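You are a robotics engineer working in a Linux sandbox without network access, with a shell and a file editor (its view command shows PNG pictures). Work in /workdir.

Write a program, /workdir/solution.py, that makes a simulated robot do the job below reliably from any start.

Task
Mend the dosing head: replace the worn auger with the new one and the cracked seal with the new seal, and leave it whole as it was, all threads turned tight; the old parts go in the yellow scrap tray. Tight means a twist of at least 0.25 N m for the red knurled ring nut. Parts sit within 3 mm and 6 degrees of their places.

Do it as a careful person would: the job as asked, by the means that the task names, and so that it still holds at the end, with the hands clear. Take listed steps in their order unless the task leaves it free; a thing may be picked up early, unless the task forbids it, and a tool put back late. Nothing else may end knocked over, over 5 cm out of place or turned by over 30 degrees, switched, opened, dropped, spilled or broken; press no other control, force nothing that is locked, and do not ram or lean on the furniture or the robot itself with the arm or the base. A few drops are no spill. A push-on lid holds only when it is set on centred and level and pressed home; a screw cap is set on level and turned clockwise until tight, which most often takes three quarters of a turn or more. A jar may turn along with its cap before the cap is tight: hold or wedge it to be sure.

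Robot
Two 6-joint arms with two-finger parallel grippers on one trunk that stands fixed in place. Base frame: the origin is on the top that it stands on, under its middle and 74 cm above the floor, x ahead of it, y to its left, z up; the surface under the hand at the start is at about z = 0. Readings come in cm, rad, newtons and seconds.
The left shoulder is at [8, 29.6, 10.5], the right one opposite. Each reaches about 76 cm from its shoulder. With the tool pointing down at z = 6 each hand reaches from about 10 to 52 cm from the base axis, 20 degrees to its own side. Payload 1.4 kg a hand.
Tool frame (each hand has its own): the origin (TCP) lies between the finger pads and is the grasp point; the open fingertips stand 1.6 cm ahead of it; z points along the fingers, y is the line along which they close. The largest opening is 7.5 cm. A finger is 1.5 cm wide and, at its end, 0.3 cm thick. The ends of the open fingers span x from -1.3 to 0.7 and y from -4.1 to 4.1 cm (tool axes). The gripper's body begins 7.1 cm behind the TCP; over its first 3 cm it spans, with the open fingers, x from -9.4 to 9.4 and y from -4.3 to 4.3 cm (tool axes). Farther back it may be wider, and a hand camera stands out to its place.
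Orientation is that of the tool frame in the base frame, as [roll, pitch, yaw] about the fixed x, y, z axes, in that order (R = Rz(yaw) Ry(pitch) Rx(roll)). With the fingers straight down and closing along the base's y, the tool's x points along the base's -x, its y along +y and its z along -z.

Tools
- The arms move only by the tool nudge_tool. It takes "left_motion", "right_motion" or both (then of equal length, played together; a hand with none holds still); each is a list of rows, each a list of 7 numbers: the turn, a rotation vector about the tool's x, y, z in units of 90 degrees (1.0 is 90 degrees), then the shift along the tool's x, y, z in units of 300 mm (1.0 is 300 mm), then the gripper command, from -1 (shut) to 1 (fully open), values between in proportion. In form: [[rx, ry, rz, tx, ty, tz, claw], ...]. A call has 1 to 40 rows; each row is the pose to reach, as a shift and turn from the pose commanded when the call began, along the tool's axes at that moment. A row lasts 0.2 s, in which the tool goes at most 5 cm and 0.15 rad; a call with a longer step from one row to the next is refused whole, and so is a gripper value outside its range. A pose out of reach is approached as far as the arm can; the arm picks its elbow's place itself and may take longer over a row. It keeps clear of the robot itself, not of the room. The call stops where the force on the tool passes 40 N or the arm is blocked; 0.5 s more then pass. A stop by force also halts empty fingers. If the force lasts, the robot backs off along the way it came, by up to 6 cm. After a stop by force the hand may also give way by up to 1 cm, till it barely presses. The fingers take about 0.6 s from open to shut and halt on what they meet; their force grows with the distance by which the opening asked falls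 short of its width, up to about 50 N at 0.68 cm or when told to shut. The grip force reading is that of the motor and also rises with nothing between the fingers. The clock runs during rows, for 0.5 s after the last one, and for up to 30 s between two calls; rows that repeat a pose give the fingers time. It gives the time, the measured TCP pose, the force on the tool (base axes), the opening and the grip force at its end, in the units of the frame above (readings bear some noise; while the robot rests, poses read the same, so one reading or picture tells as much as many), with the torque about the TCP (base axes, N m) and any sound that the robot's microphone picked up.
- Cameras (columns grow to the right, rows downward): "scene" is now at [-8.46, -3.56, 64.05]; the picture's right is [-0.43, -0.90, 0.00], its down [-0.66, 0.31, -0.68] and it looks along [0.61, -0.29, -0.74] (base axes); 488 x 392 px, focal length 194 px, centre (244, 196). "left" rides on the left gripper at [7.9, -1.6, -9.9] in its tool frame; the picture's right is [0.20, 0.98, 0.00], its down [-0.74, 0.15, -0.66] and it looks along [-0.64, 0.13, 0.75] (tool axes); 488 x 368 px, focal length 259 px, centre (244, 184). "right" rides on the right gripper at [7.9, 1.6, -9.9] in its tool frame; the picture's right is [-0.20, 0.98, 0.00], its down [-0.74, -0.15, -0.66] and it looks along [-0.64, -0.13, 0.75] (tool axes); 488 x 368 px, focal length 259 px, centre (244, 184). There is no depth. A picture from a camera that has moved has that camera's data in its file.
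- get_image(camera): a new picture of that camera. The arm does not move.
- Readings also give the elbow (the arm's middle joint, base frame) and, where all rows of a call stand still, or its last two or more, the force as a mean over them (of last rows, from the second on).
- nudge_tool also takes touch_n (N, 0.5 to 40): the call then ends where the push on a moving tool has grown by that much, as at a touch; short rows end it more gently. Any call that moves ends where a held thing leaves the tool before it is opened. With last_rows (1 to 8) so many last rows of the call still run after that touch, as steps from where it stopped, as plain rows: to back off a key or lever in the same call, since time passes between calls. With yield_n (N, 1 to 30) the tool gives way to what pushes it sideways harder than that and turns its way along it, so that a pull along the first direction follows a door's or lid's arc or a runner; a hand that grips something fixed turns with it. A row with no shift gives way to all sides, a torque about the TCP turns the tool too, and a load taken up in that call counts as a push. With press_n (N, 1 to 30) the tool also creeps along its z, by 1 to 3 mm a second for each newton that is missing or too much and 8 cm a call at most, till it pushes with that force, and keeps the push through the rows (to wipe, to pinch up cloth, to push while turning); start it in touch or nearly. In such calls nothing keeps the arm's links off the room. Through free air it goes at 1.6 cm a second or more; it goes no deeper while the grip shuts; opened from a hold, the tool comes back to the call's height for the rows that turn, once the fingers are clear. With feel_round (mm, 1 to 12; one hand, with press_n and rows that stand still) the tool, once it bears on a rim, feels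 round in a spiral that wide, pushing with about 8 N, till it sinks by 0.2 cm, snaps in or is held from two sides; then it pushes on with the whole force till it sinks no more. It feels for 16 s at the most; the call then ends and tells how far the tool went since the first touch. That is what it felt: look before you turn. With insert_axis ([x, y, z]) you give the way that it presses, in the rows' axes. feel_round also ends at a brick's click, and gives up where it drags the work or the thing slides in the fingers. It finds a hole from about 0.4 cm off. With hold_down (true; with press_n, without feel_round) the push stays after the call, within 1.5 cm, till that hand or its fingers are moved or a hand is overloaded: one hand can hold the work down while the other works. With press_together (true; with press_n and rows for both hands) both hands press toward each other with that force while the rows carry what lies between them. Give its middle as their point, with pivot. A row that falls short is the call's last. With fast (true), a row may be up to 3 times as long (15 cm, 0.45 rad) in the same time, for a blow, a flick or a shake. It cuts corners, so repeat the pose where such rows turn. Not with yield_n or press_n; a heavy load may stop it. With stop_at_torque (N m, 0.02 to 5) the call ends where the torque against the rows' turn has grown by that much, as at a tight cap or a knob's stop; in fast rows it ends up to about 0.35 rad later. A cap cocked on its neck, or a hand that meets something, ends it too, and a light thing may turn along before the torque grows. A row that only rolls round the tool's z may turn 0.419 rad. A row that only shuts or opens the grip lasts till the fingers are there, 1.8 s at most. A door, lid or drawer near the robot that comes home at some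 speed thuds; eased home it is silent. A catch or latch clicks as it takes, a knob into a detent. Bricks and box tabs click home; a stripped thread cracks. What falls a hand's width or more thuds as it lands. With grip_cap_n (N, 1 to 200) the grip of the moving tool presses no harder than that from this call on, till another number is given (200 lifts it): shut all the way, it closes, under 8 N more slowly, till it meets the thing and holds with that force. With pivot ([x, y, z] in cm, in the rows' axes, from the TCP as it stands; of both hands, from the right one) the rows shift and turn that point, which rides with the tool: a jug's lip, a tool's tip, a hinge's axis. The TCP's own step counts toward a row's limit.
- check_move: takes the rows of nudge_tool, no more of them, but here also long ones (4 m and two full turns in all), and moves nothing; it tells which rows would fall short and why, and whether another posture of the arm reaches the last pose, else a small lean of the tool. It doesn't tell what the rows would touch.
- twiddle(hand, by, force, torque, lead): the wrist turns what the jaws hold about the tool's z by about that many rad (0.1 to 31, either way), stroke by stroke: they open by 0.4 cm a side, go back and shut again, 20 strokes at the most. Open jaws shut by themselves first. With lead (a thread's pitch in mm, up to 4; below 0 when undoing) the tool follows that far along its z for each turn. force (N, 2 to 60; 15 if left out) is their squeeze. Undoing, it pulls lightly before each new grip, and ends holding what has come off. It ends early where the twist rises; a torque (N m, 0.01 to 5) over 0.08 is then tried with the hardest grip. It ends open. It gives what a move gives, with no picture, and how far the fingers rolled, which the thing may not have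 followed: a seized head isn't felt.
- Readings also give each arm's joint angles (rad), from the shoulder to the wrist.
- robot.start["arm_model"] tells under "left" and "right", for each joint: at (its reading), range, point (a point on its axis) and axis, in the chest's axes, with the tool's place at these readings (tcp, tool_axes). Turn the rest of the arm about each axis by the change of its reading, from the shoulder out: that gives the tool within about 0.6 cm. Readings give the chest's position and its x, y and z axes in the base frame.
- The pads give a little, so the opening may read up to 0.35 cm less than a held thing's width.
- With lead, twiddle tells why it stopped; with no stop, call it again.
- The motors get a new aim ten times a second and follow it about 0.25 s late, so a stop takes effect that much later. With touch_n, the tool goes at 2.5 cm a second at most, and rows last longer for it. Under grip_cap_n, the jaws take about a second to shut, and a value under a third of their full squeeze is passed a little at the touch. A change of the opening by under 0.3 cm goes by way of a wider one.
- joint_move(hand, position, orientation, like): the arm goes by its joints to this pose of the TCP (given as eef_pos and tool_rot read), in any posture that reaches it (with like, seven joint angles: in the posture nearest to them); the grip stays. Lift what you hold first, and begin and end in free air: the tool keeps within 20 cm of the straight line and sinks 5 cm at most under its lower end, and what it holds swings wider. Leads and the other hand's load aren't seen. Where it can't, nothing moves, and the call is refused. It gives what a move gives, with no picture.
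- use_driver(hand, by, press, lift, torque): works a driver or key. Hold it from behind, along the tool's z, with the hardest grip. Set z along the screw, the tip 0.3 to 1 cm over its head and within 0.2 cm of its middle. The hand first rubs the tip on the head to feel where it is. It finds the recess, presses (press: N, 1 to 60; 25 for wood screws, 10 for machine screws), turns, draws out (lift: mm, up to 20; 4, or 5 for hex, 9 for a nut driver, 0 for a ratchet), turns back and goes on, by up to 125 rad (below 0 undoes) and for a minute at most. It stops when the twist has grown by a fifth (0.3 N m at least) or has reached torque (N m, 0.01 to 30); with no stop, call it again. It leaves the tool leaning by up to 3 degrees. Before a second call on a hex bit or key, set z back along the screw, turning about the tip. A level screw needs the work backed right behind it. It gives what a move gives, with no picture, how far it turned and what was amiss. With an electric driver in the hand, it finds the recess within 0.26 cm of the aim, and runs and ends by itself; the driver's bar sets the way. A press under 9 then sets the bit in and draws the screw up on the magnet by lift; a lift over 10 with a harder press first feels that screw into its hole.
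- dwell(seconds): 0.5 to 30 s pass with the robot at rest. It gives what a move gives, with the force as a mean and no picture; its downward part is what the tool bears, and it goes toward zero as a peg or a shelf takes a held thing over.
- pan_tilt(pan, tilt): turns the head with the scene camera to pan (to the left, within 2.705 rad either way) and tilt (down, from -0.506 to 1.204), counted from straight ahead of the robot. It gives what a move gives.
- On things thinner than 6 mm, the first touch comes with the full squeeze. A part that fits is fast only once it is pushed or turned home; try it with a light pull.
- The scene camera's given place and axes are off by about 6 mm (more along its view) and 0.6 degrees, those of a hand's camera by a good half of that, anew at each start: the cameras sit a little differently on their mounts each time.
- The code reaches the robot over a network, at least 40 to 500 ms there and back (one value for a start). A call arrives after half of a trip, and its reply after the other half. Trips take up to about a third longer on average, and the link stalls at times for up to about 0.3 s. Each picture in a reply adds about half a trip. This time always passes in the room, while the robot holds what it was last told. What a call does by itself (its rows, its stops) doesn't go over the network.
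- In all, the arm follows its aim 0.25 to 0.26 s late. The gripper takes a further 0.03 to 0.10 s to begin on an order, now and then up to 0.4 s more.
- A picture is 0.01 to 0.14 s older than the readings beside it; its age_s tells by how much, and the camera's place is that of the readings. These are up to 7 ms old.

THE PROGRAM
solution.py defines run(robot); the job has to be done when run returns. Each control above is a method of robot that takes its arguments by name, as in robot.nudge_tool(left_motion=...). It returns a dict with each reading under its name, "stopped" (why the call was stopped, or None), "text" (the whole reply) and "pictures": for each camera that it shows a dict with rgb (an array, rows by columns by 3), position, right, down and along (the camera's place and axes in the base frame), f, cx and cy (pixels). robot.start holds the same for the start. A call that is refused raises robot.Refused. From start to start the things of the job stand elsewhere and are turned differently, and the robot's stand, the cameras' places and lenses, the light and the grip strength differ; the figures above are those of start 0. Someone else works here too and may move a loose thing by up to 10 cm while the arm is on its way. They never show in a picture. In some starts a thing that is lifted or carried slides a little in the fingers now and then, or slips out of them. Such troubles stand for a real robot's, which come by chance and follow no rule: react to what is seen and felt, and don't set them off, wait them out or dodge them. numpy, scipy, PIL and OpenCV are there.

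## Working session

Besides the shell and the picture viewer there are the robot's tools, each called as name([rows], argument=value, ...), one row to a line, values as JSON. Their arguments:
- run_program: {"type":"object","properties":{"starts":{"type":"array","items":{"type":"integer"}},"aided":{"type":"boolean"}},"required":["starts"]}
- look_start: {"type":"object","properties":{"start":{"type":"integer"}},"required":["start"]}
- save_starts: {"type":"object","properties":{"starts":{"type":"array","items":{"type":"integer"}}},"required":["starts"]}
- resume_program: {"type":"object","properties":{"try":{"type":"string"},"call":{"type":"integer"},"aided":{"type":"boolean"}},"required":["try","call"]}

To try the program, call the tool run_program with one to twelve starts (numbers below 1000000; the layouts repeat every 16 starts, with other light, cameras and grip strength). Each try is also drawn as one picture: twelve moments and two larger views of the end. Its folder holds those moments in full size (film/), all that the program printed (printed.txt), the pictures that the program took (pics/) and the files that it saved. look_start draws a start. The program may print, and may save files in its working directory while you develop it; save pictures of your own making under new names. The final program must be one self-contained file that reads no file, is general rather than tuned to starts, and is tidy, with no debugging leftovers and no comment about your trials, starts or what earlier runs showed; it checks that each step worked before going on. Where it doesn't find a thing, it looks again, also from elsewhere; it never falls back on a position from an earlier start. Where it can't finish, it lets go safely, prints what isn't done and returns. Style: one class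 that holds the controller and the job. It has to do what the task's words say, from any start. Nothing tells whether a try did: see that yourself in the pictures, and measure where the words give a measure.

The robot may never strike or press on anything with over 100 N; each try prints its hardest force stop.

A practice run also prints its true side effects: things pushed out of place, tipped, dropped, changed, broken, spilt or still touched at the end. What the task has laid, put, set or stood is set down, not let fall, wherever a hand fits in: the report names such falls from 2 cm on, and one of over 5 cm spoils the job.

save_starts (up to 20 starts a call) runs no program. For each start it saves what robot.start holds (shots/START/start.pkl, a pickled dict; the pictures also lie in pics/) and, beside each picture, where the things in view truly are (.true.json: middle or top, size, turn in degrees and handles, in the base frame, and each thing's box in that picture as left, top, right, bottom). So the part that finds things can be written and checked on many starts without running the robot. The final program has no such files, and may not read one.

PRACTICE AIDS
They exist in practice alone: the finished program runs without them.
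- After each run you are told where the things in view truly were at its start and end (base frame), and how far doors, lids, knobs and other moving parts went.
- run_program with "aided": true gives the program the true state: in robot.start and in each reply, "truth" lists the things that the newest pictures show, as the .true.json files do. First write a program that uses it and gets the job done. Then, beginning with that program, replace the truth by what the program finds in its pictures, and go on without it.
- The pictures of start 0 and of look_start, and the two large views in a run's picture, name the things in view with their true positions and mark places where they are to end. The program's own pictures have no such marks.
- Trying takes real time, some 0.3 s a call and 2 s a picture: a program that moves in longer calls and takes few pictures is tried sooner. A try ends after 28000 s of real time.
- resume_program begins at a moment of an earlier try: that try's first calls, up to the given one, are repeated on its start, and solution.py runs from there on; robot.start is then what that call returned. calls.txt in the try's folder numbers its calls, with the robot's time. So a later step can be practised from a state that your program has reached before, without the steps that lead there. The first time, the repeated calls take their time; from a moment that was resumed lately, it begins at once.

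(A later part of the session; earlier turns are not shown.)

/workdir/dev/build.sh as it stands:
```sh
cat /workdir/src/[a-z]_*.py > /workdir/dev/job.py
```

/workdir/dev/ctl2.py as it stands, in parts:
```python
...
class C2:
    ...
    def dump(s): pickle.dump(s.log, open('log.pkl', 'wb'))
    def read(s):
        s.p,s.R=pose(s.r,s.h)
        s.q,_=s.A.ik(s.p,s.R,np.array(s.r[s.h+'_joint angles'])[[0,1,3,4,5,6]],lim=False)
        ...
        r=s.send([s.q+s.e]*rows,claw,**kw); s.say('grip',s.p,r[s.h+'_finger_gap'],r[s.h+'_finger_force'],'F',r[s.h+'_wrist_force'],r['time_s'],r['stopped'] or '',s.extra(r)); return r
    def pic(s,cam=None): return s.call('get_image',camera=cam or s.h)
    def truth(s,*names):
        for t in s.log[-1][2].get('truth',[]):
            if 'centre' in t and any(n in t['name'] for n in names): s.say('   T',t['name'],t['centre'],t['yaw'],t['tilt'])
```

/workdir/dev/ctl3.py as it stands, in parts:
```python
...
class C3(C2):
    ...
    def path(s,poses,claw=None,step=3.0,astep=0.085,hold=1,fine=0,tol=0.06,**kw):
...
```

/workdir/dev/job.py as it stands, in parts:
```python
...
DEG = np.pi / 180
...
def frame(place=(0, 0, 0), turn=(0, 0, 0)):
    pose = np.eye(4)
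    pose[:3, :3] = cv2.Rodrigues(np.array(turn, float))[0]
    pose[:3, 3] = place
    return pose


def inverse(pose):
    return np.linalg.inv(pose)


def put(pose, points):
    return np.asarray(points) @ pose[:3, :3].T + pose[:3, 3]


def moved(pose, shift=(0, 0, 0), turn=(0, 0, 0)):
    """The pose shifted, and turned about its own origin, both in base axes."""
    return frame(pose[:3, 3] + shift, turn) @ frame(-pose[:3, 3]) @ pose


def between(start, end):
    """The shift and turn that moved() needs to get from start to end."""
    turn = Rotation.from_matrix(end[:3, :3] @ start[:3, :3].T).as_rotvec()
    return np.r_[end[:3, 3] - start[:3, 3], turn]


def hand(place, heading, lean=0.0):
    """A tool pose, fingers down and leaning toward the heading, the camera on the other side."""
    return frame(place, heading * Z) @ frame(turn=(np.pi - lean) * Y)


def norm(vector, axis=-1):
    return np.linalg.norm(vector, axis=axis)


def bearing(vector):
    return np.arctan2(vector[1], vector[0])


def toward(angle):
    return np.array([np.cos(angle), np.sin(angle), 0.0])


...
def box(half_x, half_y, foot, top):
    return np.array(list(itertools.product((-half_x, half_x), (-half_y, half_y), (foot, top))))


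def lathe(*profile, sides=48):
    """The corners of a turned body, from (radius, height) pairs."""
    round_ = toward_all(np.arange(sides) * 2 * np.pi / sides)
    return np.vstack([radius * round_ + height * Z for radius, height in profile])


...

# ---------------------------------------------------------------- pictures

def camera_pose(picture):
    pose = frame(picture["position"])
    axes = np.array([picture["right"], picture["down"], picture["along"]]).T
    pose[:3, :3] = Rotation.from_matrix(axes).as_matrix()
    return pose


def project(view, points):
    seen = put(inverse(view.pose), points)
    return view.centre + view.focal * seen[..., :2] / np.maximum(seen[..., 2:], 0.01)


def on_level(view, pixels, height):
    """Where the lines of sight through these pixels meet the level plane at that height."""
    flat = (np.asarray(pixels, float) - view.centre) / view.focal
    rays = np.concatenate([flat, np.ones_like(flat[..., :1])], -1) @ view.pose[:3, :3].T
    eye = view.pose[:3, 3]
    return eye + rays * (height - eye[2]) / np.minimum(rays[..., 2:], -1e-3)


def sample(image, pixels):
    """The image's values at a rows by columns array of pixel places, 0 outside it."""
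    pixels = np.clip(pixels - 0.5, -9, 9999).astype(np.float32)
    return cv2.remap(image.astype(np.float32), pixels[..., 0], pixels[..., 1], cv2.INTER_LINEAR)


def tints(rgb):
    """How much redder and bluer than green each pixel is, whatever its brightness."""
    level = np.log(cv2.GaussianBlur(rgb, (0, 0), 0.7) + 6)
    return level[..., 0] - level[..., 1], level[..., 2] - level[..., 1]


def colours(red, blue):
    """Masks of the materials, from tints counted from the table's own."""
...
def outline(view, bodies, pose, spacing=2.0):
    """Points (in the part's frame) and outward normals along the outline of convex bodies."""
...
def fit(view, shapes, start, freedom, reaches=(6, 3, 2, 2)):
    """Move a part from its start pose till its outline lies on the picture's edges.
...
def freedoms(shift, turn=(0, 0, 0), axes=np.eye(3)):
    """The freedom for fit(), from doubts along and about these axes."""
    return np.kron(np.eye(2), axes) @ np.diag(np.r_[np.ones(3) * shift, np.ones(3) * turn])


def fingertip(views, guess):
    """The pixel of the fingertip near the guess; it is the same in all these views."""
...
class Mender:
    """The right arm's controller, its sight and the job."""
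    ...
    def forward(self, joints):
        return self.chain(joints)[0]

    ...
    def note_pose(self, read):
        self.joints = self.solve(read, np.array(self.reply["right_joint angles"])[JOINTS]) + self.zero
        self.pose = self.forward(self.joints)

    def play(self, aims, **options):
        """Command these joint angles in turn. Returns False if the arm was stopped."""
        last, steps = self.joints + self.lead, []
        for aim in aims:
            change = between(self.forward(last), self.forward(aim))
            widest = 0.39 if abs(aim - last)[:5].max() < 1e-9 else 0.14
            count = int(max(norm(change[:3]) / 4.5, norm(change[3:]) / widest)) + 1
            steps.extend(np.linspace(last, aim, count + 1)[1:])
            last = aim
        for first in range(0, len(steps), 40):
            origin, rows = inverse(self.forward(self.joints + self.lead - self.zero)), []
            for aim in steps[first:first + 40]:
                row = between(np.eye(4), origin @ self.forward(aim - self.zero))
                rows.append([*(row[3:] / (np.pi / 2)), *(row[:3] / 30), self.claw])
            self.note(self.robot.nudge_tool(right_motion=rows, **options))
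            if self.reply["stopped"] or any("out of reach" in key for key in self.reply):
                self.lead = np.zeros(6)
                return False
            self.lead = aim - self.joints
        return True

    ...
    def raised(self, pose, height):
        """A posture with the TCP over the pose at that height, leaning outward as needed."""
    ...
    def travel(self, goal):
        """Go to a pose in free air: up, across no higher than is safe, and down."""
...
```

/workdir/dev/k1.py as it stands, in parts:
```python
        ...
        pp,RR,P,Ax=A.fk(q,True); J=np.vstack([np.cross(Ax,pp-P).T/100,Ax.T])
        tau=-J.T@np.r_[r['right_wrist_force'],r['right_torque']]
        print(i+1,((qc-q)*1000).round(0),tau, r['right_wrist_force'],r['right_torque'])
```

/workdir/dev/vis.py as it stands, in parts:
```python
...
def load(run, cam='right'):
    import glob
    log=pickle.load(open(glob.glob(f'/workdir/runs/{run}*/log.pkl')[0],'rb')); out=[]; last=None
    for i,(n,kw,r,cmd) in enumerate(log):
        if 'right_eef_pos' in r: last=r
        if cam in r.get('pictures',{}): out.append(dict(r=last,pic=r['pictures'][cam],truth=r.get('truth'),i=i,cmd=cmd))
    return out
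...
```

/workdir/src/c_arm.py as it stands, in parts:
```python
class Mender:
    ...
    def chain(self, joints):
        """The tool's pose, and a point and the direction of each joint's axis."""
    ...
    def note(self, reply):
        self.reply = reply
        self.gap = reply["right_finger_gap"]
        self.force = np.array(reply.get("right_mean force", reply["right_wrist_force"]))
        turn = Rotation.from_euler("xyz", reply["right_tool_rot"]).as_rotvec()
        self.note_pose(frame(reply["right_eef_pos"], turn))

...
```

```bash
cd /workdir; cat > src/a_parts.py <<'E'

# ---------------------------------------------------------------- the things

PLATE = box(7.49, 5.95, 0, 0.79)
NECK_TOP, RING_HEIGHT, SOCKET_TOP = 5.2, 0.8, 7.3
NUT_FOOT, NUT_HEIGHT, NUT_RISE = 4.4, 3.4, 0.6
NUT = lathe((2.8, 0), (2.8, NUT_HEIGHT))
RING = lathe((2.03, 0), (2.03, RING_HEIGHT))
TUBE_FOOT, TUBE_LENGTH = 6.8, 7.2

# Views of the head for calibration: heading from the arm's own, lean, distance and height
SURVEY = [(0, 8, 8, 16), (-50, 8, 8, 15), (-30, 38, 7, 11.5), (0, 15, 7.5, 12),
          (35, 38, 7, 11.5), (50, 8, 8, 15), (85, 12, 8, 13.5)]

E
cat > src/d_see.py <<'E'

    # ------------------------------------------------------------ sight

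    def look(self, camera="right"):
        picture = self.robot.get_image(camera=camera)["pictures"][camera]
        view = SimpleNamespace(rgb=picture["rgb"].astype(np.float32), focal=picture["f"],
                               centre=np.array([picture["cx"], picture["cy"]]),
                               pose=camera_pose(picture), reading=None, gap=self.gap)
        red, blue = tints(view.rgb)
        if camera not in self.table_tint:
            green = (red < -0.08) & (blue < -0.05) & (red + blue < -0.25)
            self.table_tint[camera] = np.median(red[green]), np.median(blue[green])
        view.masks = colours(red - self.table_tint[camera][0], blue - self.table_tint[camera][1])
        view.open = np.ones(red.shape, bool)
        if camera == "right":
            self.note_pose(view.pose @ inverse(self.given_mount))
            view.reading = self.joints - self.zero
            view.pose = self.pose @ self.mount
        self.views.append(view)
        return view

    def match(self, view, inside, outside, level, core, rim, headings):
        """How well each place on a level shows a shape of one mask within a rim of another.

        core and rim are masks over a pattern's own coordinates. Returns the places, and at each
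        the best score and its heading.
        """
        cell = 0.25
        places = np.dstack([*np.meshgrid(*[np.arange(-20, 62, cell), np.arange(-30, 45, cell)]),
                            np.zeros((300, 328))]) + self.base + Z * level
        pixels = project(view, places)
        inner, outer = sample(inside, pixels), sample(outside, pixels)
        x, y = np.meshgrid(*[np.arange(-10, 10.01, cell)] * 2)
        scores = []
        for heading in headings:
            along, across = x * np.cos(heading) + y * np.sin(heading), y * np.cos(heading) - x * np.sin(heading)
            kernels = [np.float32(shape(along, across)) for shape in (core, rim)]
            scores.append(np.prod([cv2.filter2D(image, -1, kernel / kernel.sum())
                                   for image, kernel in zip((inner, outer), kernels)], 0))
        return places, np.max(scores, 0), np.asarray(headings)[np.argmax(scores, 0)]

    def find_head(self):
        """Find the head's blue plate with the scene camera, moving the arm if it is in the way."""
        def within(x, y):
            return lambda along, across: (abs(along) < x) & (abs(across) < y)

        for heading in (None, -30 * DEG, 60 * DEG):
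            if heading is not None:
                self.travel(hand(self.base + 24 * toward(heading) + Z * 22, heading, 20 * DEG))
            view = self.look("scene")
            places, scores, headings = self.match(
                view, view.masks["plate"], view.masks["table"], 0.8,
                lambda *at: within(7.4, 5.9)(*at) & ~within(4.6, 3.9)(*at),
                lambda *at: within(9, 7.5)(*at) & ~within(7.8, 6.3)(*at), np.arange(0, 180, 5) * DEG)
            best = np.unravel_index(scores.argmax(), scores.shape)
            if scores[best] > 0.25:
                self.head = frame(places[best] * [1, 1, 0], headings[best] * Z)
                self.posts["head"] = self.head[:3, 3], 3.2, TUBE_FOOT + TUBE_LENGTH
                return
        raise RuntimeError("the dosing head was not found")

    def sight_head(self, view, rough):
        """Fit the closed head in a picture, allowing for an arm that is not yet calibrated."""
        start, masks = self.head, view.masks
        if rough:
            nut = project(view, put(start, Z * (NUT_FOOT + NUT_HEIGHT / 2)))
            _, _, sizes, middles = cv2.connectedComponentsWithStats(np.uint8(masks["red"]))
            blob = np.argmin(norm(middles - nut)[1:] + 1000 * (sizes[1:, 4] < 900)) + 1
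            start = moved(start, np.subtract(*on_level(view, [middles[blob], nut], NUT_FOOT + 2)))
        shapes = [([PLATE], masks["plate"], masks["table"]),
                  ([NUT + Z * NUT_FOOT], masks["red"], ~masks["red"] & (view.rgb.max(2) > 60))]
        return fit(view, shapes, start, freedoms(2.0, 0.1), (16, 10, 6, 3, 2, 2))

    def calibrate(self):
        """Find the joints' zeros, the hand camera's true mount and the head's place."""
        sightings, first_guess = [], self.head
        for offset, lean, distance, height in SURVEY:
            heading = self.heading(self.head[:3, 3]) + offset * DEG
            place = self.head[:3, 3] - distance * toward(heading) + Z * height
            self.travel(self.forward(self.raised(hand(place, heading, lean * DEG), height)))
            view = self.look()
            seen = self.sight_head(view, rough=not sightings)
            if seen.points > 110:
                doubt = 0.5 * seen.doubt + np.diag([0.08] * 3 + [0.003] * 3) ** 2
                sightings.append((view, inverse(view.pose) @ seen.pose,
                                  np.linalg.inv(np.linalg.cholesky(doubt))))
                self.adjust(sightings, first_guess)
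        if len(sightings) < 4:
            raise RuntimeError("the hand camera did not get enough good views of the head")

    def adjust(self, sightings, first_guess):
        """Fit the zeros, the mount and the head to the sightings and to the fingertips' pixels."""
        doubts = np.r_[0.01, 0.02, 0.02, 0.03, 0.03, 0.06, [0.4] * 3, [0.007] * 3, 1.0, 1.0, 0.1]
        views = [view for view, _, _ in sightings]
        tips = np.array([[0.75, side * (self.gap / 2 + 0.155), 1.58] for side in (-1, 1)])
        eye = SimpleNamespace(pose=self.mount, focal=views[0].focal, centre=views[0].centre)
        tip_pixels = [fingertip(views, guess) for guess in project(eye, tips)] if len(views) > 3 else None

        def model(amounts):
            zero, shift, turn, place, heading = np.split(amounts * doubts, [6, 9, 12, 14])
            return (zero, moved(self.given_mount, shift, turn),
                    moved(first_guess, np.r_[place, 0], heading * Z))

        def misses(amounts):
            zero, eye.pose, head = model(amounts)
            parts = [weights @ between(head, self.forward(view.reading + zero) @ eye.pose @ seen)
                     for view, seen, weights in sightings]
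            if tip_pixels is not None:
                parts.append((project(eye, tips) - tip_pixels).ravel() / 0.6)
            return np.concatenate(parts + [amounts])

        zero, self.mount, self.head = model(
            least_squares(misses, np.zeros(len(doubts)), loss="soft_l1", f_scale=2.5).x)
        self.joints = self.joints - self.zero + zero
        self.pose, self.zero = self.forward(self.joints), zero
        self.posts["head"] = self.head[:3, 3], *self.posts["head"][1:]
        for view in self.views:
            if view.reading is not None:
                view.pose = self.forward(view.reading + zero) @ self.mount
E
cat > dev/dv.py <<'E'
"""Development harness: logging, truth and checkpoints around the real class."""
import pickle, sys, time, glob, os
from job import *
import job
np.set_printoptions(precision=2, suppress=True, linewidth=170)
class Spy:
    def __init__(s, robot):
        s._r=robot; s.start=robot.start; s.n=0; s.truth={}; s.Refused=robot.Refused; s.last=None; s.t=0
    def __getattr__(s, name):
        f=getattr(s._r,name)
        def call(**kw):
            r=f(**kw); s.n+=1; s.t=r.get('time_s',s.t)
            if name=='get_image': s.truth={t['name']:t for t in r.get('truth',[]) if 'centre' in t}; s.last=r
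            return r
        return call
def fmt(x):
    if isinstance(x,np.ndarray) and x.shape==(4,4): return f"<{x[:3,3]} z{x[:3,2]} x{x[:3,0]}>"
    if isinstance(x,SimpleNamespace): return '{'+' '.join(f'{k}={fmt(v)}' for k,v in vars(x).items() if k in('pose','points','share','name','score'))+'}'
    if isinstance(x,(float,np.floating)): return f'{x:.2f}'
    if isinstance(x,(tuple,list)): return '('+', '.join(fmt(v) for v in x[:6])+')'
    return str(x)[:90]
class Dev(Mender):
    TRACE=()
    def __init__(s, robot, state=None):
        s.f=open('dev.txt','w'); spy=Spy(robot)
        if state:
            s.__dict__.update(pickle.load(open(state,'rb'))); spy.n=s.calls; s.robot=spy
        else: super().__init__(spy)
        for name in s.TRACE: s.trace(name)
    def trace(s,name):
        f=getattr(s,name)
        def g(*a,**k):
            r=f(*a,**k); s.say(name,*[fmt(x) for x in a],'->',fmt(r)); return r
        setattr(s,name,g)
    def say(s,*a): print(s.robot.n,f'{s.robot.t:.0f}s',*a,file=s.f,flush=True)
    def state(s,views=12):
        d={k:v for k,v in s.__dict__.items() if k not in('robot','f') and not callable(v)}; d['calls']=s.robot.n; d['views']=s.views[-views:] if views else []; return d
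    def save(s,tag):
        pickle.dump(s.state(),open(f'state_{tag}.pkl','wb')); s.say('SAVED',tag)
    def look(s,camera='right'):
        v=super().look(camera); v.n=s.robot.n; v.truth=s.robot.truth
        d=s.state(0); d['view']=SimpleNamespace(**{k:x for k,x in vars(v).items() if k not in('masks','rgb','open')},rgb=np.uint8(v.rgb)); d['camera']=camera
        pickle.dump(d,open(f'view{s.robot.n:03d}.pkl','wb')); return v
    def play(s,aims,**o):
        r=super().play(aims,**o)
        if not r: s.say('STOP',s.pose[:3,3],s.force,(s.reply['stopped'] or 'out of reach')[:110])
        for k,v in s.reply.items():
            if 'sound' in k or 'heard' in k: s.say('SOUND',k,v)
        return r
    def where(s,*a): s.say(*a,fmt(s.pose),'F',s.force,'T',s.reply['right_torque'],'gap',s.gap)
    def true(s,*names):
        for k,t in s.robot.truth.items():
            if any(n in k for n in names): s.say('    T',k,t['centre'],t['yaw'],t['tilt'])
def loadview(path):
    d=pickle.load(open(path,'rb')); m=Mender.__new__(Mender); m.__dict__.update(d); v=d['view']; v.rgb=np.float32(v.rgb)
    if hasattr(m,'classify'): m.classify(v,d['camera'])
    else:
        r,b=tints(v.rgb); t=m.table_tint[d['camera']]; v.masks=colours(r-t[0],b-t[1]); v.open=np.ones(r.shape,bool)
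    m.views=[v]
    return m,v
def draw(v,items,sc=3,crop=None):
    im=cv2.resize(np.uint8(255*(v.rgb[...,::-1]/255)**0.75),None,fx=sc,fy=sc,interpolation=cv2.INTER_CUBIC)
    for bodies,pose,col in items:
        P,_=outline(v,bodies,pose,1.5)
        for u,w in project(v,put(pose,P)):
            if abs(u)<2000 and abs(w)<2000: cv2.circle(im,(int(u*sc),int(w*sc)),0 if sc<4 else 1,col,-1)
    if crop is not None:
        u,w=(project(v,crop[0])*sc).astype(int); h=int(crop[1]*sc); im=cv2.copyMakeBorder(im,h*3,h*3,h*3,h*3,0)[max(0,w+2*h):max(0,w+2*h)+2*h,max(0,u+2*h):max(0,u+2*h)+2*h]
        if im.shape[:2]!=(2*h,2*h): im=np.zeros((2*h,2*h,3),np.uint8)
    im=im[::-1,::-1].copy() if v.reading is not None else im
    cv2.putText(im,str(getattr(v,'n','')),(4,16),0,0.55,(0,255,255),1); return im
def sheet(ims,cols,name='z'):
    ims=list(ims)
    while len(ims)%cols: ims.append(ims[0]*0)
    cv2.imwrite(f'/workdir/pics/{name}.png',np.vstack([np.hstack(ims[i:i+cols]) for i in range(0,len(ims),cols)]))
E
sh dev/build.sh; cd dev; cat > t1.py <<'E'
from dv import *
for st in range(16):
    S=pickle.load(open(f'../shots/{st}/start.pkl','rb'))
    m=Mender(SimpleNamespace(start=S,get_image=lambda camera:S)); m.travel=lambda p: print('  would move')
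    om=m.match
    def mm(*a):
        r=om(*a); print(st,'score',r[1].max().round(2),end=' '); return r
    m.match=mm; t=time.time()
    try: m.find_head(); print(m.head[:3,3],np.degrees(bearing(m.head[:3,0])).round(),round(time.time()-t,1))
    except RuntimeError as e: print(e)
E
python3 t1.py
```

```text
0 score 0.43 [ 39.74 -27.5    0.  ] 135.0 0.8
1 score 0.48 [ 32.98 -21.48   0.  ] 135.0 0.7
2 score 0.49 [ 33.74 -20.24   0.  ] 135.0 0.7
3 score 0.5 [ 33.49 -20.01   0.  ] 135.0 0.7
4 score 0.49 [ 33.5  -19.49   0.  ] 135.0 0.7
5 score 0.47 [ 33.   -20.24   0.  ] 135.0 0.7
6 score 0.46 [ 34.   -20.01   0.  ] 135.0 0.7
7 score 0.49 [ 32.25 -19.76   0.  ] 135.0 0.7
8 score 0.47 [ 33.74 -20.52   0.  ] 135.0 0.6
9 score 0.43 [ 34.24 -20.01   0.  ] 135.0 0.7
10 score 0.45 [ 33.25 -20.75   0.  ] 135.0 0.7
11 score 0.52 [ 33.5  -19.98   0.  ] 135.0 0.7
12 score 0.37 [ 34.26 -21.25   0.  ] 135.0 0.7
13 score 0.44 [ 33.   -21.01   0.  ] 135.0 0.7
14 score 0.46 [ 33.75 -20.49   0.  ] 135.0 0.6
15 score 0.47 [ 34.  -20.5   0. ] 135.0 0.6
```

```bash
cd /workdir; cat > solution.py <<'E'
import sys; sys.path.insert(0, '/workdir/dev')
from dv import *
class D(Dev):
    TRACE=('sight_head','find_head')
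def run(robot):
    m=D(robot); m.find_head(); m.calibrate()
    m.say('zero',np.degrees(m.zero),'mount',between(m.given_mount,m.mount)*[1,1,1,57,57,57],'head',fmt(m.head),'r',norm(m.head[:3,3]-m.base))
    m.save('cal')
E
```

```text
(no output)
```

run_program(starts=[0,2,5,7,12,13], aided=true)

```text
start 0: the program ran to its end; ended at 29 s after 15 calls; force stops 0; side effects: none; picture: runs/018_start0/film.png
truly, at the start (base frame, cm): new seal middle [29.8, -34.7, 0.4], turned -44.0 degrees; dosing tube middle [40.7, -27.2, 10.4], turned -45.0 degrees; new auger middle [60.9, -37.2, 0.9], turned 84.0 degrees; red knurled ring nut middle [40.7, -27.2, 6.1], turned -45.0 degrees; yellow scrap tray top [25.8, -11.7, 0.4], turned -45.0 degrees; nail brush middle [46.0, 21.9, 1.7], turned -53.0 degrees; torch middle [33.2, 31.8, 2.2], turned -31.0 degrees; yellow scrap tray middle [25.8, -11.7, 1.8], turned -45.0 degrees; auger holder middle [52.8, -35.2, 1.3], turned -27.0 degrees
truly, at the end (base frame, cm): new seal middle [29.8, -34.7, 0.4], turned -44.0 degrees; dosing tube middle [40.7, -27.2, 10.4], turned -45.0 degrees; new auger middle [60.9, -37.2, 0.9], turned 84.0 degrees; red knurled ring nut middle [40.7, -27.2, 6.1], turned -45.0 degrees; yellow scrap tray top [25.8, -11.7, 0.4], turned -45.0 degrees; nail brush middle [46.0, 21.9, 1.7], turned -53.0 degrees; torch middle [33.2, 31.8, 2.2], turned -31.0 degrees; auger holder middle [52.8, -35.2, 1.3], turned -27.0 degrees; leaflet middle [63.6, -16.9, 13.3], turned -52.0 degrees; yellow scrap tray middle [25.8, -11.7, 1.8], turned -45.0 degrees

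start 2: the program ran to its end; ended at 26 s after 15 calls; force stops 0; side effects: none; picture: runs/018_start2/film.png
truly, at the start (base frame, cm): new seal middle [34.7, -40.7, 0.4], turned 63.0 degrees; dosing tube middle [33.6, -20.2, 10.4], turned -45.0 degrees; new auger middle [30.3, -31.7, 1.0], turned -52.0 degrees; red knurled ring nut middle [33.6, -20.2, 6.1], turned -45.0 degrees; yellow scrap tray top [18.7, -4.6, 0.4], turned -45.0 degrees; nail brush middle [38.9, 29.0, 1.7], turned -53.0 degrees; auger holder middle [49.5, -28.3, 1.3], turned -45.0 degrees; torch middle [26.2, 38.9, 2.2], turned -31.0 degrees; leaflet middle [58.4, -8.5, 13.3], turned -29.0 degrees; yellow scrap tray middle [18.7, -4.6, 1.8], turned -45.0 degrees
truly, at the end (base frame, cm): new seal middle [34.7, -40.7, 0.4], turned 63.0 degrees; dosing tube middle [33.6, -20.2, 10.4], turned -45.0 degrees; new auger middle [30.3, -31.7, 1.0], turned -52.0 degrees; red knurled ring nut middle [33.6, -20.2, 6.1], turned -45.0 degrees; yellow scrap tray top [18.7, -4.6, 0.4], turned -45.0 degrees; nail brush middle [38.9, 29.0, 1.7], turned -53.0 degrees; auger holder middle [49.5, -28.3, 1.3], turned -45.0 degrees; torch middle [26.2, 38.9, 2.2], turned -31.0 degrees; leaflet middle [58.4, -8.5, 13.3], turned -29.0 degrees; yellow scrap tray middle [18.7, -4.6, 1.8], turned -45.0 degrees

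start 5: the program ran to its end; ended at 24 s after 15 calls; force stops 0; side effects: none; picture: runs/018_start5/film.png
truly, at the start (base frame, cm): new seal middle [42.3, -16.1, 0.4], turned 66.0 degrees; dosing tube middle [33.6, -20.2, 10.4], turned -45.0 degrees; new auger middle [53.9, -36.9, 1.0], turned 121.0 degrees; red knurled ring nut middle [33.6, -20.2, 6.1], turned -45.0 degrees; yellow scrap tray top [18.7, -4.6, 0.4], turned -45.0 degrees; nail brush middle [38.9, 29.0, 1.7], turned -53.0 degrees; auger holder middle [49.8, -28.9, 1.3], turned -8.0 degrees; torch middle [26.2, 38.9, 2.2], turned -31.0 degrees; leaflet middle [56.3, -3.2, 13.3], turned -53.0 degrees; yellow scrap tray middle [18.7, -4.6, 1.8], turned -45.0 degrees
truly, at the end (base frame, cm): new seal middle [42.3, -16.1, 0.4], turned 66.0 degrees; dosing tube middle [33.6, -20.2, 10.4], turned -45.0 degrees; red knurled ring nut middle [33.6, -20.2, 6.1], turned -45.0 degrees; yellow scrap tray top [18.7, -4.6, 0.4], turned -45.0 degrees; nail brush middle [38.9, 29.0, 1.7], turned -53.0 degrees; auger holder middle [49.8, -28.9, 1.3], turned -8.0 degrees; torch middle [26.2, 38.9, 2.2], turned -31.0 degrees; leaflet middle [56.3, -3.2, 13.3], turned -53.0 degrees; yellow scrap tray middle [18.7, -4.6, 1.8], turned -45.0 degrees

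start 7: the program ran to its end; ended at 29 s after 15 calls; force stops 0; side effects: none; picture: runs/018_start7/film.png
truly, at the start (base frame, cm): new seal middle [44.6, -15.1, 0.4], turned 55.0 degrees; dosing tube middle [33.6, -20.2, 10.4], turned -45.0 degrees; new auger middle [39.9, -42.6, 1.0], turned 118.0 degrees; red knurled ring nut middle [33.6, -20.2, 6.1], turned -45.0 degrees; yellow scrap tray top [18.7, -4.6, 0.4], turned -45.0 degrees; nail brush middle [38.9, 29.0, 1.7], turned -53.0 degrees; auger holder middle [49.5, -28.3, 1.3], turned -45.0 degrees; torch middle [26.2, 38.9, 2.2], turned -31.0 degrees; leaflet middle [54.9, -2.8, 13.3], turned -44.0 degrees; yellow scrap tray middle [18.7, -4.6, 1.8], turned -45.0 degrees
truly, at the end (base frame, cm): new seal middle [44.6, -15.1, 0.4], turned 55.0 degrees; dosing tube middle [33.6, -20.2, 10.4], turned -45.0 degrees; new auger middle [39.9, -42.6, 1.0], turned 118.0 degrees; red knurled ring nut middle [33.6, -20.2, 6.1], turned -45.0 degrees; yellow scrap tray top [18.7, -4.6, 0.4], turned -45.0 degrees; nail brush middle [38.9, 29.0, 1.7], turned -53.0 degrees; auger holder middle [49.5, -28.3, 1.3], turned -45.0 degrees; torch middle [26.2, 38.9, 2.2], turned -31.0 degrees; leaflet middle [54.9, -2.8, 13.3], turned -44.0 degrees; yellow scrap tray middle [18.7, -4.6, 1.8], turned -45.0 degrees

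start 12: the program ran to its end; ended at 25 s after 15 calls; force stops 0; side effects: none; picture: runs/018_start12/film.png
truly, at the start (base frame, cm): new seal middle [48.1, -41.9, 0.4], turned 60.0 degrees; dosing tube middle [33.6, -20.2, 10.4], turned -45.0 degrees; new auger middle [31.5, -26.0, 1.8], turned -145.0 degrees; red knurled ring nut middle [33.6, -20.2, 6.1], turned -45.0 degrees; yellow scrap tray top [18.7, -4.6, 0.4], turned -45.0 degrees; nail brush middle [38.9, 29.0, 1.7], turned -53.0 degrees; auger holder middle [49.5, -28.3, 1.3], turned -45.0 degrees; torch middle [26.2, 38.9, 2.2], turned -31.0 degrees; leaflet middle [60.9, -6.5, 13.3], turned -49.0 degrees; yellow scrap tray middle [18.7, -4.6, 1.8], turned -45.0 degrees
truly, at the end (base frame, cm): dosing tube middle [33.6, -20.2, 10.4], turned -45.0 degrees; new auger middle [31.5, -26.0, 1.8], turned -145.0 degrees; red knurled ring nut middle [33.6, -20.2, 6.1], turned -45.0 degrees; yellow scrap tray top [18.7, -4.6, 0.4], turned -45.0 degrees; nail brush middle [38.9, 29.0, 1.7], turned -53.0 degrees; auger holder middle [49.5, -28.3, 1.3], turned -45.0 degrees; torch middle [26.2, 38.9, 2.2], turned -31.0 degrees; yellow scrap tray middle [18.7, -4.6, 1.8], turned -45.0 degrees; leaflet middle [60.9, -6.5, 13.3], turned -49.0 degrees

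start 13: the program ran to its end; ended at 25 s after 15 calls; force stops 0; side effects: none; picture: runs/018_start13/film.png
truly, at the start (base frame, cm): new seal middle [32.2, -37.9, 0.4], turned 27.0 degrees; dosing tube middle [33.6, -20.2, 10.4], turned -45.0 degrees; new auger middle [44.8, -37.2, 1.0], turned 135.0 degrees; red knurled ring nut middle [33.6, -20.2, 6.1], turned -45.0 degrees; yellow scrap tray top [18.7, -4.6, 0.4], turned -45.0 degrees; nail brush middle [38.9, 29.0, 1.7], turned -53.0 degrees; auger holder middle [49.5, -28.3, 1.3], turned -45.0 degrees; torch middle [26.2, 38.9, 2.2], turned -31.0 degrees; leaflet middle [55.1, -5.7, 13.3], turned -30.0 degrees; yellow scrap tray middle [18.7, -4.6, 1.8], turned -45.0 degrees
truly, at the end (base frame, cm): new seal middle [32.2, -37.9, 0.4], turned 27.0 degrees; dosing tube middle [33.6, -20.2, 10.4], turned -45.0 degrees; red knurled ring nut middle [33.6, -20.2, 6.1], turned -45.0 degrees; yellow scrap tray top [18.7, -4.6, 0.4], turned -45.0 degrees; nail brush middle [38.9, 29.0, 1.7], turned -53.0 degrees; auger holder middle [49.5, -28.3, 1.3], turned -45.0 degrees; torch middle [26.2, 38.9, 2.2], turned -31.0 degrees; leaflet middle [55.1, -5.7, 13.3], turned -30.0 degrees; yellow scrap tray middle [18.7, -4.6, 1.8], turned -45.0 degrees
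```

```bash
cd /workdir; for d in runs/018*; do echo $d; cut -c1-200 $d/dev.txt | sed 's/namespace//; s/sight_head.*->//; s/ x\[[^]]*\]//'; done
```

```text
runs/018_start0
1 0s find_head -> None
3 4s  {pose=<[ 40.71 -27.05  -0.13] z[-0.01 -0.    1.  ]> points=212 share=0.65}
5 8s  {pose=<[ 40.14 -26.83   0.15] z[ 0.   -0.01  1.  ]> points=175 share=0.51}
7 12s  {pose=<[ 40.2  -26.96   0.22] z[0. 0. 1.]> points=172 share=0.39}
9 16s  {pose=<[ 40.03 -27.33  -0.13] z[-0. -0.  1.]> points=230 share=0.61}
11 20s  {pose=<[ 39.99 -27.33  -0.09] z[0.   0.01 1.  ]> points=203 share=0.45}
13 24s  {pose=<[ 39.86 -27.2    0.03] z[ 0. -0.  1.]> points=217 share=0.62}
15 28s  {pose=<[ 39.87 -27.03  -0.11] z[ 0.   -0.02  1.  ]> points=164 share=0.45}
15 28s zero [-0.06 -1.07  0.44  1.4   0.15  1.4 ] mount [-0.17  0.04  0.29  0.08 -0.38 -0.09] head <[ 39.92 -27.28   0.  ] z[0. 0. 1.]> r 34.03792716864179
15 28s SAVED cal
runs/018_start12
1 0s find_head -> None
3 4s  {pose=<[ 33.1  -20.24  -0.47] z[ 0.02 -0.02  1.  ]> points=206 share=0.59}
5 8s  {pose=<[ 33.54 -20.83   0.07] z[ 0.01 -0.    1.  ]> points=170 share=0.49}
7 11s  {pose=<[ 34.11 -20.36   0.1 ] z[-0.   -0.02  1.  ]> points=139 share=0.32}
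9 14s  {pose=<[ 33.88 -20.88  -0.07] z[ 0. -0.  1.]> points=214 share=0.57}
11 18s  {pose=<[ 34.09 -20.79  -0.1 ] z[-0.    0.01  1.  ]> points=193 share=0.44}
13 21s  {pose=<[ 33.88 -20.62  -0.09] z[-0.   -0.01  1.  ]> points=202 share=0.59}
15 25s  {pose=<[ 33.69 -20.42  -0.27] z[ 0. -0.  1.]> points=157 share=0.44}
15 25s zero [-0.11 -0.51 -0.29 -0.01  1.11 -2.8 ] mount [-0.09 -0.05 -0.07 -0.18 -0.17  0.05] head <[ 33.73 -20.73   0.  ] z[0. 0. 1.]> r 29.22727416634315
15 25s SAVED cal
runs/018_start13
1 0s find_head -> None
3 4s  {pose=<[ 34.58 -20.17  -0.63] z[-0.02 -0.03  1.  ]> points=173 share=0.55}
5 8s  {pose=<[ 33.27 -21.27   0.2 ] z[ 0. -0.  1.]> points=174 share=0.51}
7 11s  {pose=<[ 33.83 -20.42   0.19] z[-0.01 -0.02  1.  ]> points=178 share=0.43}
9 15s  {pose=<[ 33.41 -20.76  -0.14] z[-0.  0.  1.]> points=220 share=0.60}
11 18s  {pose=<[ 33.46 -20.84  -0.12] z[-0.    0.01  1.  ]> points=216 share=0.52}
13 21s  {pose=<[ 33.23 -20.64  -0.11] z[ 0.   -0.01  1.  ]> points=189 share=0.56}
15 25s  {pose=<[ 33.06 -20.48  -0.24] z[0. 0. 1.]> points=181 share=0.53}
15 25s zero [-0.06 -0.32 -0.1   1.67  0.52 -5.3 ] mount [ 0.39  0.18 -0.7   0.22 -0.16 -0.  ] head <[ 33.1  -20.68   0.  ] z[0. 0. 1.]> r 28.663227415464554
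15 25s SAVED cal
runs/018_start2
1 0s find_head -> None
3 4s  {pose=<[ 34.2  -19.36   0.01] z[-0.02 -0.01  1.  ]> points=195 share=0.59}
5 8s  {pose=<[ 33.31 -20.33   0.14] z[ 0.02 -0.    1.  ]> points=184 share=0.54}
7 11s  {pose=<[ 33.57 -20.02   0.05] z[-0. -0.  1.]> points=173 share=0.41}
9 15s  {pose=<[ 33.46 -20.24  -0.1 ] z[-0. -0.  1.]> points=224 share=0.60}
11 19s  {pose=<[ 33.66 -20.33  -0.02] z[-0.01  0.01  1.  ]> points=201 share=0.46}
13 22s  {pose=<[ 33.31 -20.16  -0.11] z[ 0.   -0.01  1.  ]> points=196 share=0.57}
15 26s  {pose=<[ 33.1  -20.03  -0.26] z[ 0.01 -0.    1.  ]> points=173 share=0.50}
15 26s zero [-0.04 -0.1  -0.36  1.66  0.83  2.47] mount [ 0.38  0.11  0.02 -0.07 -0.09  0.1 ] head <[ 33.18 -20.23   0.  ] z[0. 0. 1.]> r 28.892324302221212
15 26s SAVED cal
runs/018_start5
1 0s find_head -> None
3 4s  {pose=<[ 34.09 -19.71  -0.16] z[-0.04 -0.03  1.  ]> points=195 share=0.59}
5 8s  {pose=<[ 32.69 -20.67   0.23] z[0.01 0.   1.  ]> points=186 share=0.54}
7 11s  {pose=<[ 33.2  -20.3    0.17] z[ 0.   -0.01  1.  ]> points=176 share=0.42}
9 14s  {pose=<[ 32.88 -20.69  -0.14] z[ 0.01 -0.    1.  ]> points=232 share=0.63}
11 17s  {pose=<[ 33.01 -20.63  -0.12] z[0.   0.01 1.  ]> points=215 share=0.50}
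13 20s  {pose=<[ 32.87 -20.45  -0.09] z[-0.   -0.01  1.  ]> points=204 share=0.60}
15 24s  {pose=<[ 32.68 -20.33  -0.23] z[0.01 0.01 1.  ]> points=175 share=0.50}
15 24s zero [ 0.02 -0.31 -0.16  2.22  0.47 -1.78] mount [ 0.06  0.12 -0.17  0.28 -0.1   0.12] head <[ 32.78 -20.46   0.  ] z[0. 0. 1.]> r 28.425212631944955
15 24s SAVED cal
runs/018_start7
1 0s find_head -> None
3 5s  {pose=<[ 33.41 -20.19  -0.48] z[0.01 0.01 1.  ]> points=200 share=0.62}
5 9s  {pose=<[ 33.63 -19.77   0.32] z[ 0.02 -0.    1.  ]> points=162 share=0.48}
7 13s  {pose=<[ 34.27 -19.63   0.16] z[-0.01 -0.02  1.  ]> points=163 share=0.38}
9 16s  {pose=<[ 33.82 -20.07  -0.08] z[ 0.01 -0.    1.  ]> points=244 share=0.65}
11 21s  {pose=<[ 34.08 -20.09  -0.08] z[-0.    0.01  1.  ]> points=183 share=0.41}
13 24s  {pose=<[ 33.93 -19.95  -0.07] z[-0.   -0.01  1.  ]> points=209 share=0.60}
15 28s  {pose=<[ 33.7  -19.78  -0.15] z[0. 0. 1.]> points=173 share=0.49}
15 28s zero [ 0.1  -0.28 -0.42 -0.19 -0.97 -0.35] mount [ 0.06 -0.45  0.06  0.2  -0.25  0.12] head <[ 33.82 -19.95   0.  ] z[0. 0. 1.]> r 29.58004726692012
15 28s SAVED cal
```

```bash
cd /workdir/dev; sed -n 1,14p v4.py; cat > t2.py <<'E'
from dv import *
import vis
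sets=[]
# new runs: direction of last motion from the previous view via travel is unknown, so take it from lead
for d in sorted(glob.glob('../runs/018*')):
    D=[]; S=pickle.load(open(d+'/state_cal.pkl','rb'))
    for f in sorted(glob.glob(d+'/view*.pkl'))[1:]:
        m,v=loadview(f); m.head=S['head']; v.pose=m.forward(v.reading+S['zero'])@S['mount']
        s=m.sight_head(v,False); D.append((v.reading,m.lead/PLAY,inverse(v.pose)@s.pose,s.doubt,s.pose,v))
    eye=SimpleNamespace(pose=S['mount'],focal=v.focal,centre=v.centre); tips=np.array([[0.75,s*(m.gap/2+0.155),1.58] for s in(-1,1)])
    sets.append((m,[x[:5] for x in D],eye,tips,np.array([fingertip([x[5] for x in D],g) for g in project(eye,tips)])))
for st in (0,2,5,10,13,15):
    S=pickle.load(open(f'../shots/{st}/start.pkl','rb')); V=vis.load(f'010_start{st}'); out=pickle.load(open(f'../runs/010_start{st}/out.pkl','rb'))[1::2]
    rob=SimpleNamespace(start=S); m=Mender(rob); m.head=frame([40.7,-27.2,0] if st==0 else [33.6,-20.2,0],135*DEG*Z); D=[]; sg=[]; g=m.head
    for v,o in zip(V[1:19],out):
        m.note(v['r']); rob.get_image=lambda camera:{'pictures':{'right':v['pic']}}; w=m.look(); s=m.sight_head(w,not sg)
        if s.points>110:
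            D.append((w.reading,o[3],inverse(w.pose)@s.pose,s.doubt,s.pose)); sg.append((w,D[-1][2],np.linalg.inv(np.linalg.cholesky(0.5*s.doubt+np.diag([0.08]*3+[0.003]*3)**2))))
            if len(sg) in (1,3,6): m.adjust(sg,g)
    eye=SimpleNamespace(pose=m.mount,focal=w.focal,centre=w.centre); tips=np.array([[0.75,s*(m.gap/2+0.155),1.58] for s in(-1,1)])
    sets.append((m,D,eye,tips,np.array([fingertip([x[0] for x in sg],g) for g in project(eye,tips)])))
for s in sets: s[0].robot=None; s[0].views=[]; s[0].__dict__.pop('view',None)
pickle.dump(sets,open('t2.pkl','wb')); print([len(s[1]) for s in sets])
E
python3 t2.py
```

```text
from vis import *
res=pickle.load(open('v2.pkl','rb'))
def grav(A,q):
    p,R,P,Ax=A.fk(q,True)
    ms=[(1.4,(P[1]+P[2])/2,1),(1.0,(P[2]+P[3])/2,2),(0.45,P[3],2),(0.4,P[4],3),(0.4,P[5],4),(0.7,p-10*R[:,2]+1.5*R[:,0],5)]
    return np.array([sum(m*9.81*np.cross((c-P[j])/100,[0,0,-1])@Ax[j] for m,c,l in ms if l>=j) for j in range(6)])
def fit(st,mode,verbose=False):
    A=Arm(pickle.load(open(f'../shots/{st}/start.pkl','rb')),'right'); D=[]
    for r,(c0,R0),d,n,m,I in res[st]:
        if n<90 or m>0.3: continue
        p,R=pose(r,'right'); q,_=A.ik(p,R,np.array(r['right_joint angles'])[A.idx],lim=False)
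        D.append((q,R.T@(c0-p),R.T@R0,c0+d[:3],rm(d[3:])@R0,np.linalg.cholesky(I).T,grav(A,q)))
    def err(x):
        out=[]Traceback (most recent call last):
  File "/workdir/dev/t2.py", line 19, in <module>
    if len(sg) in (1,3,6): m.adjust(sg,g)
                           ~~~~~~~~^^^^^^
  File "/workdir/dev/job.py", line 594, in adjust
    self.posts["head"] = self.head[:3, 3], *self.posts["head"][1:]
                                            ~~~~~~~~~~^^^^^^^^
KeyError: 'head'
```

```bash
cd /workdir/dev; sed -i 's/D=\[\]; sg=\[\]; g=m.head/D=[]; sg=[]; g=m.head; m.posts["head"]=(0,0,0)/' t2.py; python3 t2.py; cat > t3.py <<'E'
from dv import *
sets=pickle.load(open('t2.pkl','rb'))
def grav(m,q):
    T,P,Ax=m.chain(q); p,R=T[:3,3],T[:3,:3]
    ms=[(1.4,(P[1]+P[2])/2,1),(1.0,(P[2]+P[3])/2,2),(0.45,P[3],2),(0.4,P[4],3),(0.4,P[5],4),(0.7,p-10*R[:,2]+1.5*R[:,0],5)]
    return np.array([sum(w*9.81*np.cross((c-P[j])/100,[0,0,-1])@Ax[j] for w,c,l in ms if l>=j) for j in range(6)])
# linear model about each start's calibration: residual 6-vector at the spigot
rows=[]
for k,(m,D,eye,tips,tp) in enumerate(sets):
    for q,dirn,seen,doubt,_ in D:
        T,P,Ax=m.chain(q+m.zero); head=T@m.mount@seen; o=put(m.head,7*Z)
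        e=between(m.head@frame(7*Z),head@frame(7*Z))
        Jq=np.vstack([np.cross(Ax,o-P).T,Ax.T]); c=(T@m.mount)[:3,3]; R=T[:3,:3]
        Jm=np.block([[R,np.cross(R.T,o-c).T],[0*R,R]]); Jh=-np.eye(6)[:,[0,1,5]]
        A=np.eye(6); A[:3,3:]=np.cross(np.eye(3),7*Z).T
        W=np.linalg.inv(np.linalg.cholesky(A@(0.5*doubt)@A.T+np.diag([0.05]*3+[0.002]*3)**2))
        rows.append((k,e,Jq,Jm,Jh,W,q,np.clip(dirn,-1,1),grav(m,q)))
def solve(common,private):
    def feats(r,mode):
        _,e,Jq,Jm,Jh,W,q,d,g=r; F=[np.zeros((6,0))]
        if 'g' in mode: F.append(Jq*g*0.01)
        if 'd' in mode: F.append(Jq*d*0.005)
        if 't' in mode: F.append(Jq*np.tanh(g/0.05)*0.005)
        if 's' in mode: F.append(Jq*(q-[0.3,-0.2,2,1.2,1.57,0])*0.02)
        if 'h' in mode: F+=[Jq*np.sin(q)*0.01,Jq*np.cos(q)*0.01]
        return np.hstack(F)
    nc=feats(rows[0],common).shape[1]; npv=15+feats(rows[0],private).shape[1]; N=nc+npv*len(sets); M=[];E=[];Ws=[]
    for r in rows:
        k,e,Jq,Jm,Jh,W=r[:6]; J=np.zeros((6,N)); J[:,:nc]=feats(r,common)
        J[:,nc+k*npv:nc+(k+1)*npv]=np.hstack([Jq*0.03,Jm*np.r_[[0.05]*3,[0.004]*3],Jh*[2,2,.1],feats(r,private)]); M.append(J);E.append(e);Ws.append(W)
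    A=np.vstack([W@J for W,J in zip(Ws,M)]); b=np.concatenate([W@e for W,e in zip(Ws,E)])
    x=-np.linalg.solve(A.T@A+np.eye(N),A.T@b); res=np.array([J@x+e for J,e in zip(M,E)])
    print(common,'/',private,'chi',round(((A@x+b)**2).sum()/len(rows),1),'pos',res[:,:3].std(0),'rot',np.degrees(res[:,3:].std(0)),*x[:nc].reshape(-1,6))
    return x,nc,npv
for c,p in [('',''),('d',''),('g',''),('t',''),('s',''),('dg',''),('dgt',''),('dgts',''),('','d'),('','g'),('','s'),('dg','dg'),('dg','s'),('dgt','dgts')]: solve(c,p)
E
python3 t3.py
```

```text
[7, 7, 7, 7, 7, 7, 18, 18, 17, 18, 18, 18]
 /  chi 64.9 pos [0.18 0.14 0.14] rot [0.99 1.21 0.46]
d /  chi 61.8 pos [0.17 0.12 0.15] rot [1.   1.22 0.44] [-0.65  0.02 -0.04 -0.2  -0.23 -0.41]
g /  chi 63.8 pos [0.17 0.14 0.14] rot [0.99 1.23 0.46] [-0.   -0.02 -0.18  0.76  0.47 -1.32]
t /  chi 64.6 pos [0.18 0.14 0.15] rot [0.99 1.22 0.46] [-0.   -0.43  0.54 -0.01 -0.18 -1.8 ]
s /  chi 63.4 pos [0.17 0.14 0.15] rot [1.   1.22 0.47] [ 0.06  0.05  0.24 -0.13  0.3  -0.04]
dg /  chi 61.0 pos [0.17 0.12 0.15] rot [1.   1.22 0.44] [-0.   -0.03 -0.18  0.64  0.59 -1.2 ] [-0.64  0.05 -0.03 -0.15 -0.25 -0.39]
dgt /  chi 60.3 pos [0.16 0.12 0.15] rot [0.99 1.22 0.44] [-0.   -0.01 -0.25  1.05  1.25 -0.15] [-0.59  0.1  -0.05 -0.08 -0.29 -0.35] [-0.   -0.38  1.13 -0.37 -0.38 -1.54]
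dgts /  chi 59.6 pos [0.16 0.12 0.15] rot [1.   1.21 0.45] [-0.   -0.56 -0.02  0.64  1.21 -0.14] [-0.58  0.03 -0.09 -0.14 -0.3  -0.36] [-0.    0.81  0.38 -0.2  -0.31 -1.47] [ 0.15  2.68  0.31 -0.01  0.16 -0.02]
 / d chi 60.4 pos [0.17 0.12 0.15] rot [0.98 1.2  0.43]
 / g chi 62.3 pos [0.18 0.14 0.14] rot [0.98 1.19 0.46]
 / s chi 61.3 pos [0.17 0.13 0.15] rot [0.98 1.18 0.46]
dg / dg chi 57.8 pos [0.17 0.11 0.14] rot [0.96 1.17 0.43] [-0.   -0.09 -0.23  0.47  0.39 -1.04] [-0.44  0.28  0.04 -0.23 -0.17 -0.19]
dg / s chi 57.8 pos [0.16 0.11 0.15] rot [0.98 1.17 0.43] [-0.   -0.21 -0.21  0.51  0.96 -0.57] [-0.62  0.03 -0.07 -0.18 -0.31 -0.42]
dgt / dgts chi 53.9 pos [0.16 0.11 0.14] rot [0.94 1.13 0.42] [-0.   -0.21 -0.19  0.47  1.54 -0.08] [-0.45  0.19 -0.   -0.12 -0.34 -0.29] [-0.    0.03  1.03 -0.26 -0.58 -0.88]
```

```bash
cd /workdir/dev; python3 - <<'E'
s=open('t3.py').read()
s=s.replace("    return x,nc,npv","    return res")
s=s.replace("for c,p in [(","for it in range(2):\n    res=solve('d',''); bad=norm(res[:,3:])>(0.05,0.02)[it]; print([(r[0],i) for i,(r,b) in enumerate(zip(rows,bad)) if b]); rows=[r for r,b in zip(rows,bad) if not b]\nfor c,p in [(")
s+="\nres=solve('dg','')\nfor i in range(7): print(res[i:42:7].mean(0)*[1,1,1,57,57,57],res[i:42:7].std(0)*[1,1,1,57,57,57])"
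open('t3.py','w').write(s)
E
python3 t3.py
```

```text
d /  chi 61.8 pos [0.17 0.12 0.15] rot [1.   1.22 0.44] [-0.65  0.02 -0.04 -0.2  -0.23 -0.41]
[(8, 80), (8, 87), (9, 100), (10, 115), (11, 133)]
d /  chi 13.0 pos [0.09 0.09 0.09] rot [0.31 0.31 0.19] [-0.66 -0.1  -0.05 -0.21 -0.26 -0.26]
[(8, 80), (10, 124)]
 /  chi 15.8 pos [0.1  0.12 0.09] rot [0.28 0.31 0.22]
d /  chi 12.5 pos [0.09 0.09 0.09] rot [0.28 0.3  0.19] [-0.67 -0.09 -0.06 -0.21 -0.26 -0.26]
g /  chi 14.6 pos [0.09 0.11 0.09] rot [0.29 0.32 0.22] [-0.   -0.07  0.03  0.46  0.12 -0.96]
t /  chi 15.5 pos [0.1  0.11 0.09] rot [0.28 0.31 0.22] [-0.   -0.4   0.52 -0.01 -0.21 -1.33]
s /  chi 13.5 pos [0.08 0.1  0.09] rot [0.27 0.31 0.22] [ 0.34  0.01  0.33 -0.04  0.51  0.05]
dg /  chi 11.6 pos [0.08 0.08 0.09] rot [0.29 0.31 0.18] [-0.   -0.08  0.05  0.29  0.22 -0.89] [-0.66 -0.07 -0.06 -0.19 -0.27 -0.22]
dgt /  chi 11.1 pos [0.08 0.08 0.09] rot [0.29 0.31 0.18] [-0.   -0.07  0.    0.62  0.85 -0.11] [-0.62 -0.02 -0.08 -0.13 -0.3  -0.18] [-0.    0.05  0.08 -0.31 -0.34 -1.14]
dgts /  chi 9.9 pos [0.06 0.07 0.09] rot [0.28 0.29 0.2 ] [-0.   -0.41  0.03  0.35  0.48 -0.12] [-0.62 -0.12 -0.11 -0.23 -0.33 -0.25] [-0.    0.74  0.04 -0.06 -0.06 -1.21] [0.38 1.96 0.52 0.18 0.44 0.06]
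 / d chi 11.9 pos [0.09 0.08 0.09] rot [0.28 0.29 0.19]
 / g chi 14.4 pos [0.09 0.11 0.09] rot [0.29 0.32 0.22]
 / s chi 13.1 pos [0.07 0.1  0.09] rot [0.27 0.31 0.22]
dg / dg chi 10.7 pos [0.08 0.07 0.08] rot [0.29 0.31 0.18] [-0.   -0.12 -0.03  0.21  0.1  -0.84] [-0.45  0.18  0.04 -0.27 -0.18 -0.08]
dg / s chi 9.7 pos [0.06 0.07 0.09] rot [0.28 0.29 0.18] [-0.   -0.14 -0.12  0.29  0.46 -0.71] [-0.63 -0.14 -0.09 -0.24 -0.34 -0.28]
dgt / dgts chi 8.7 pos [0.06 0.07 0.09] rot [0.27 0.29 0.17] [-0.   -0.17 -0.11  0.1   0.73 -0.13] [-0.48  0.06 -0.   -0.21 -0.34 -0.2 ] [-0.    0.15  0.58 -0.1  -0.32 -1.29]
dg /  chi 11.6 pos [0.08 0.08 0.09] rot [0.29 0.31 0.18] [-0.   -0.08  0.05  0.29  0.22 -0.89] [-0.66 -0.07 -0.06 -0.19 -0.27 -0.22]
[ 0.   -0.03 -0.02  0.32 -0.37  0.13] [0.06 0.02 0.05 0.19 0.25 0.1 ]
[ 0.    0.    0.16  0.16  0.37 -0.  ] [0.02 0.01 0.03 0.05 0.16 0.16]
[ 0.03  0.04  0.01  0.05  0.29 -0.06] [0.07 0.03 0.02 0.11 0.09 0.26]
[ 0.03 -0.03 -0.02  0.15 -0.01  0.04] [0.05 0.02 0.03 0.05 0.1  0.04]
[ 0.03 -0.02 -0.05 -0.31  0.17  0.11] [0.02 0.03 0.02 0.05 0.06 0.07]
[ 0.   -0.14  0.03  0.46 -0.26 -0.1 ] [0.03 0.02 0.03 0.18 0.11 0.1 ]
[-0.11  0.15 -0.14  0.18 -0.03 -0.05] [0.02 0.06 0.05 0.49 0.19 0.2 ]
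```

```bash
cd /workdir/dev; cat > t4.py <<'E'
from dv import *
ims=[]
d=sorted(glob.glob('../runs/018*'))[4]; S=pickle.load(open(d+'/state_cal.pkl','rb'))
for f in np.array(sorted(glob.glob(d+'/view*.pkl')))[[2,4,5,7]]:
    m,v=loadview(f); m.head=S['head']; v.pose=m.forward(v.reading+S['zero'])@S['mount']
    s=m.sight_head(v,False); ims.append(draw(v,[([PLATE],s.pose,(0,0,255)),([NUT+Z*NUT_FOOT],s.pose,(0,255,255))],3,(put(s.pose,2*Z),115)))
sheet(ims,2)
E
python3 t4.py
```

```text
(no output)
```

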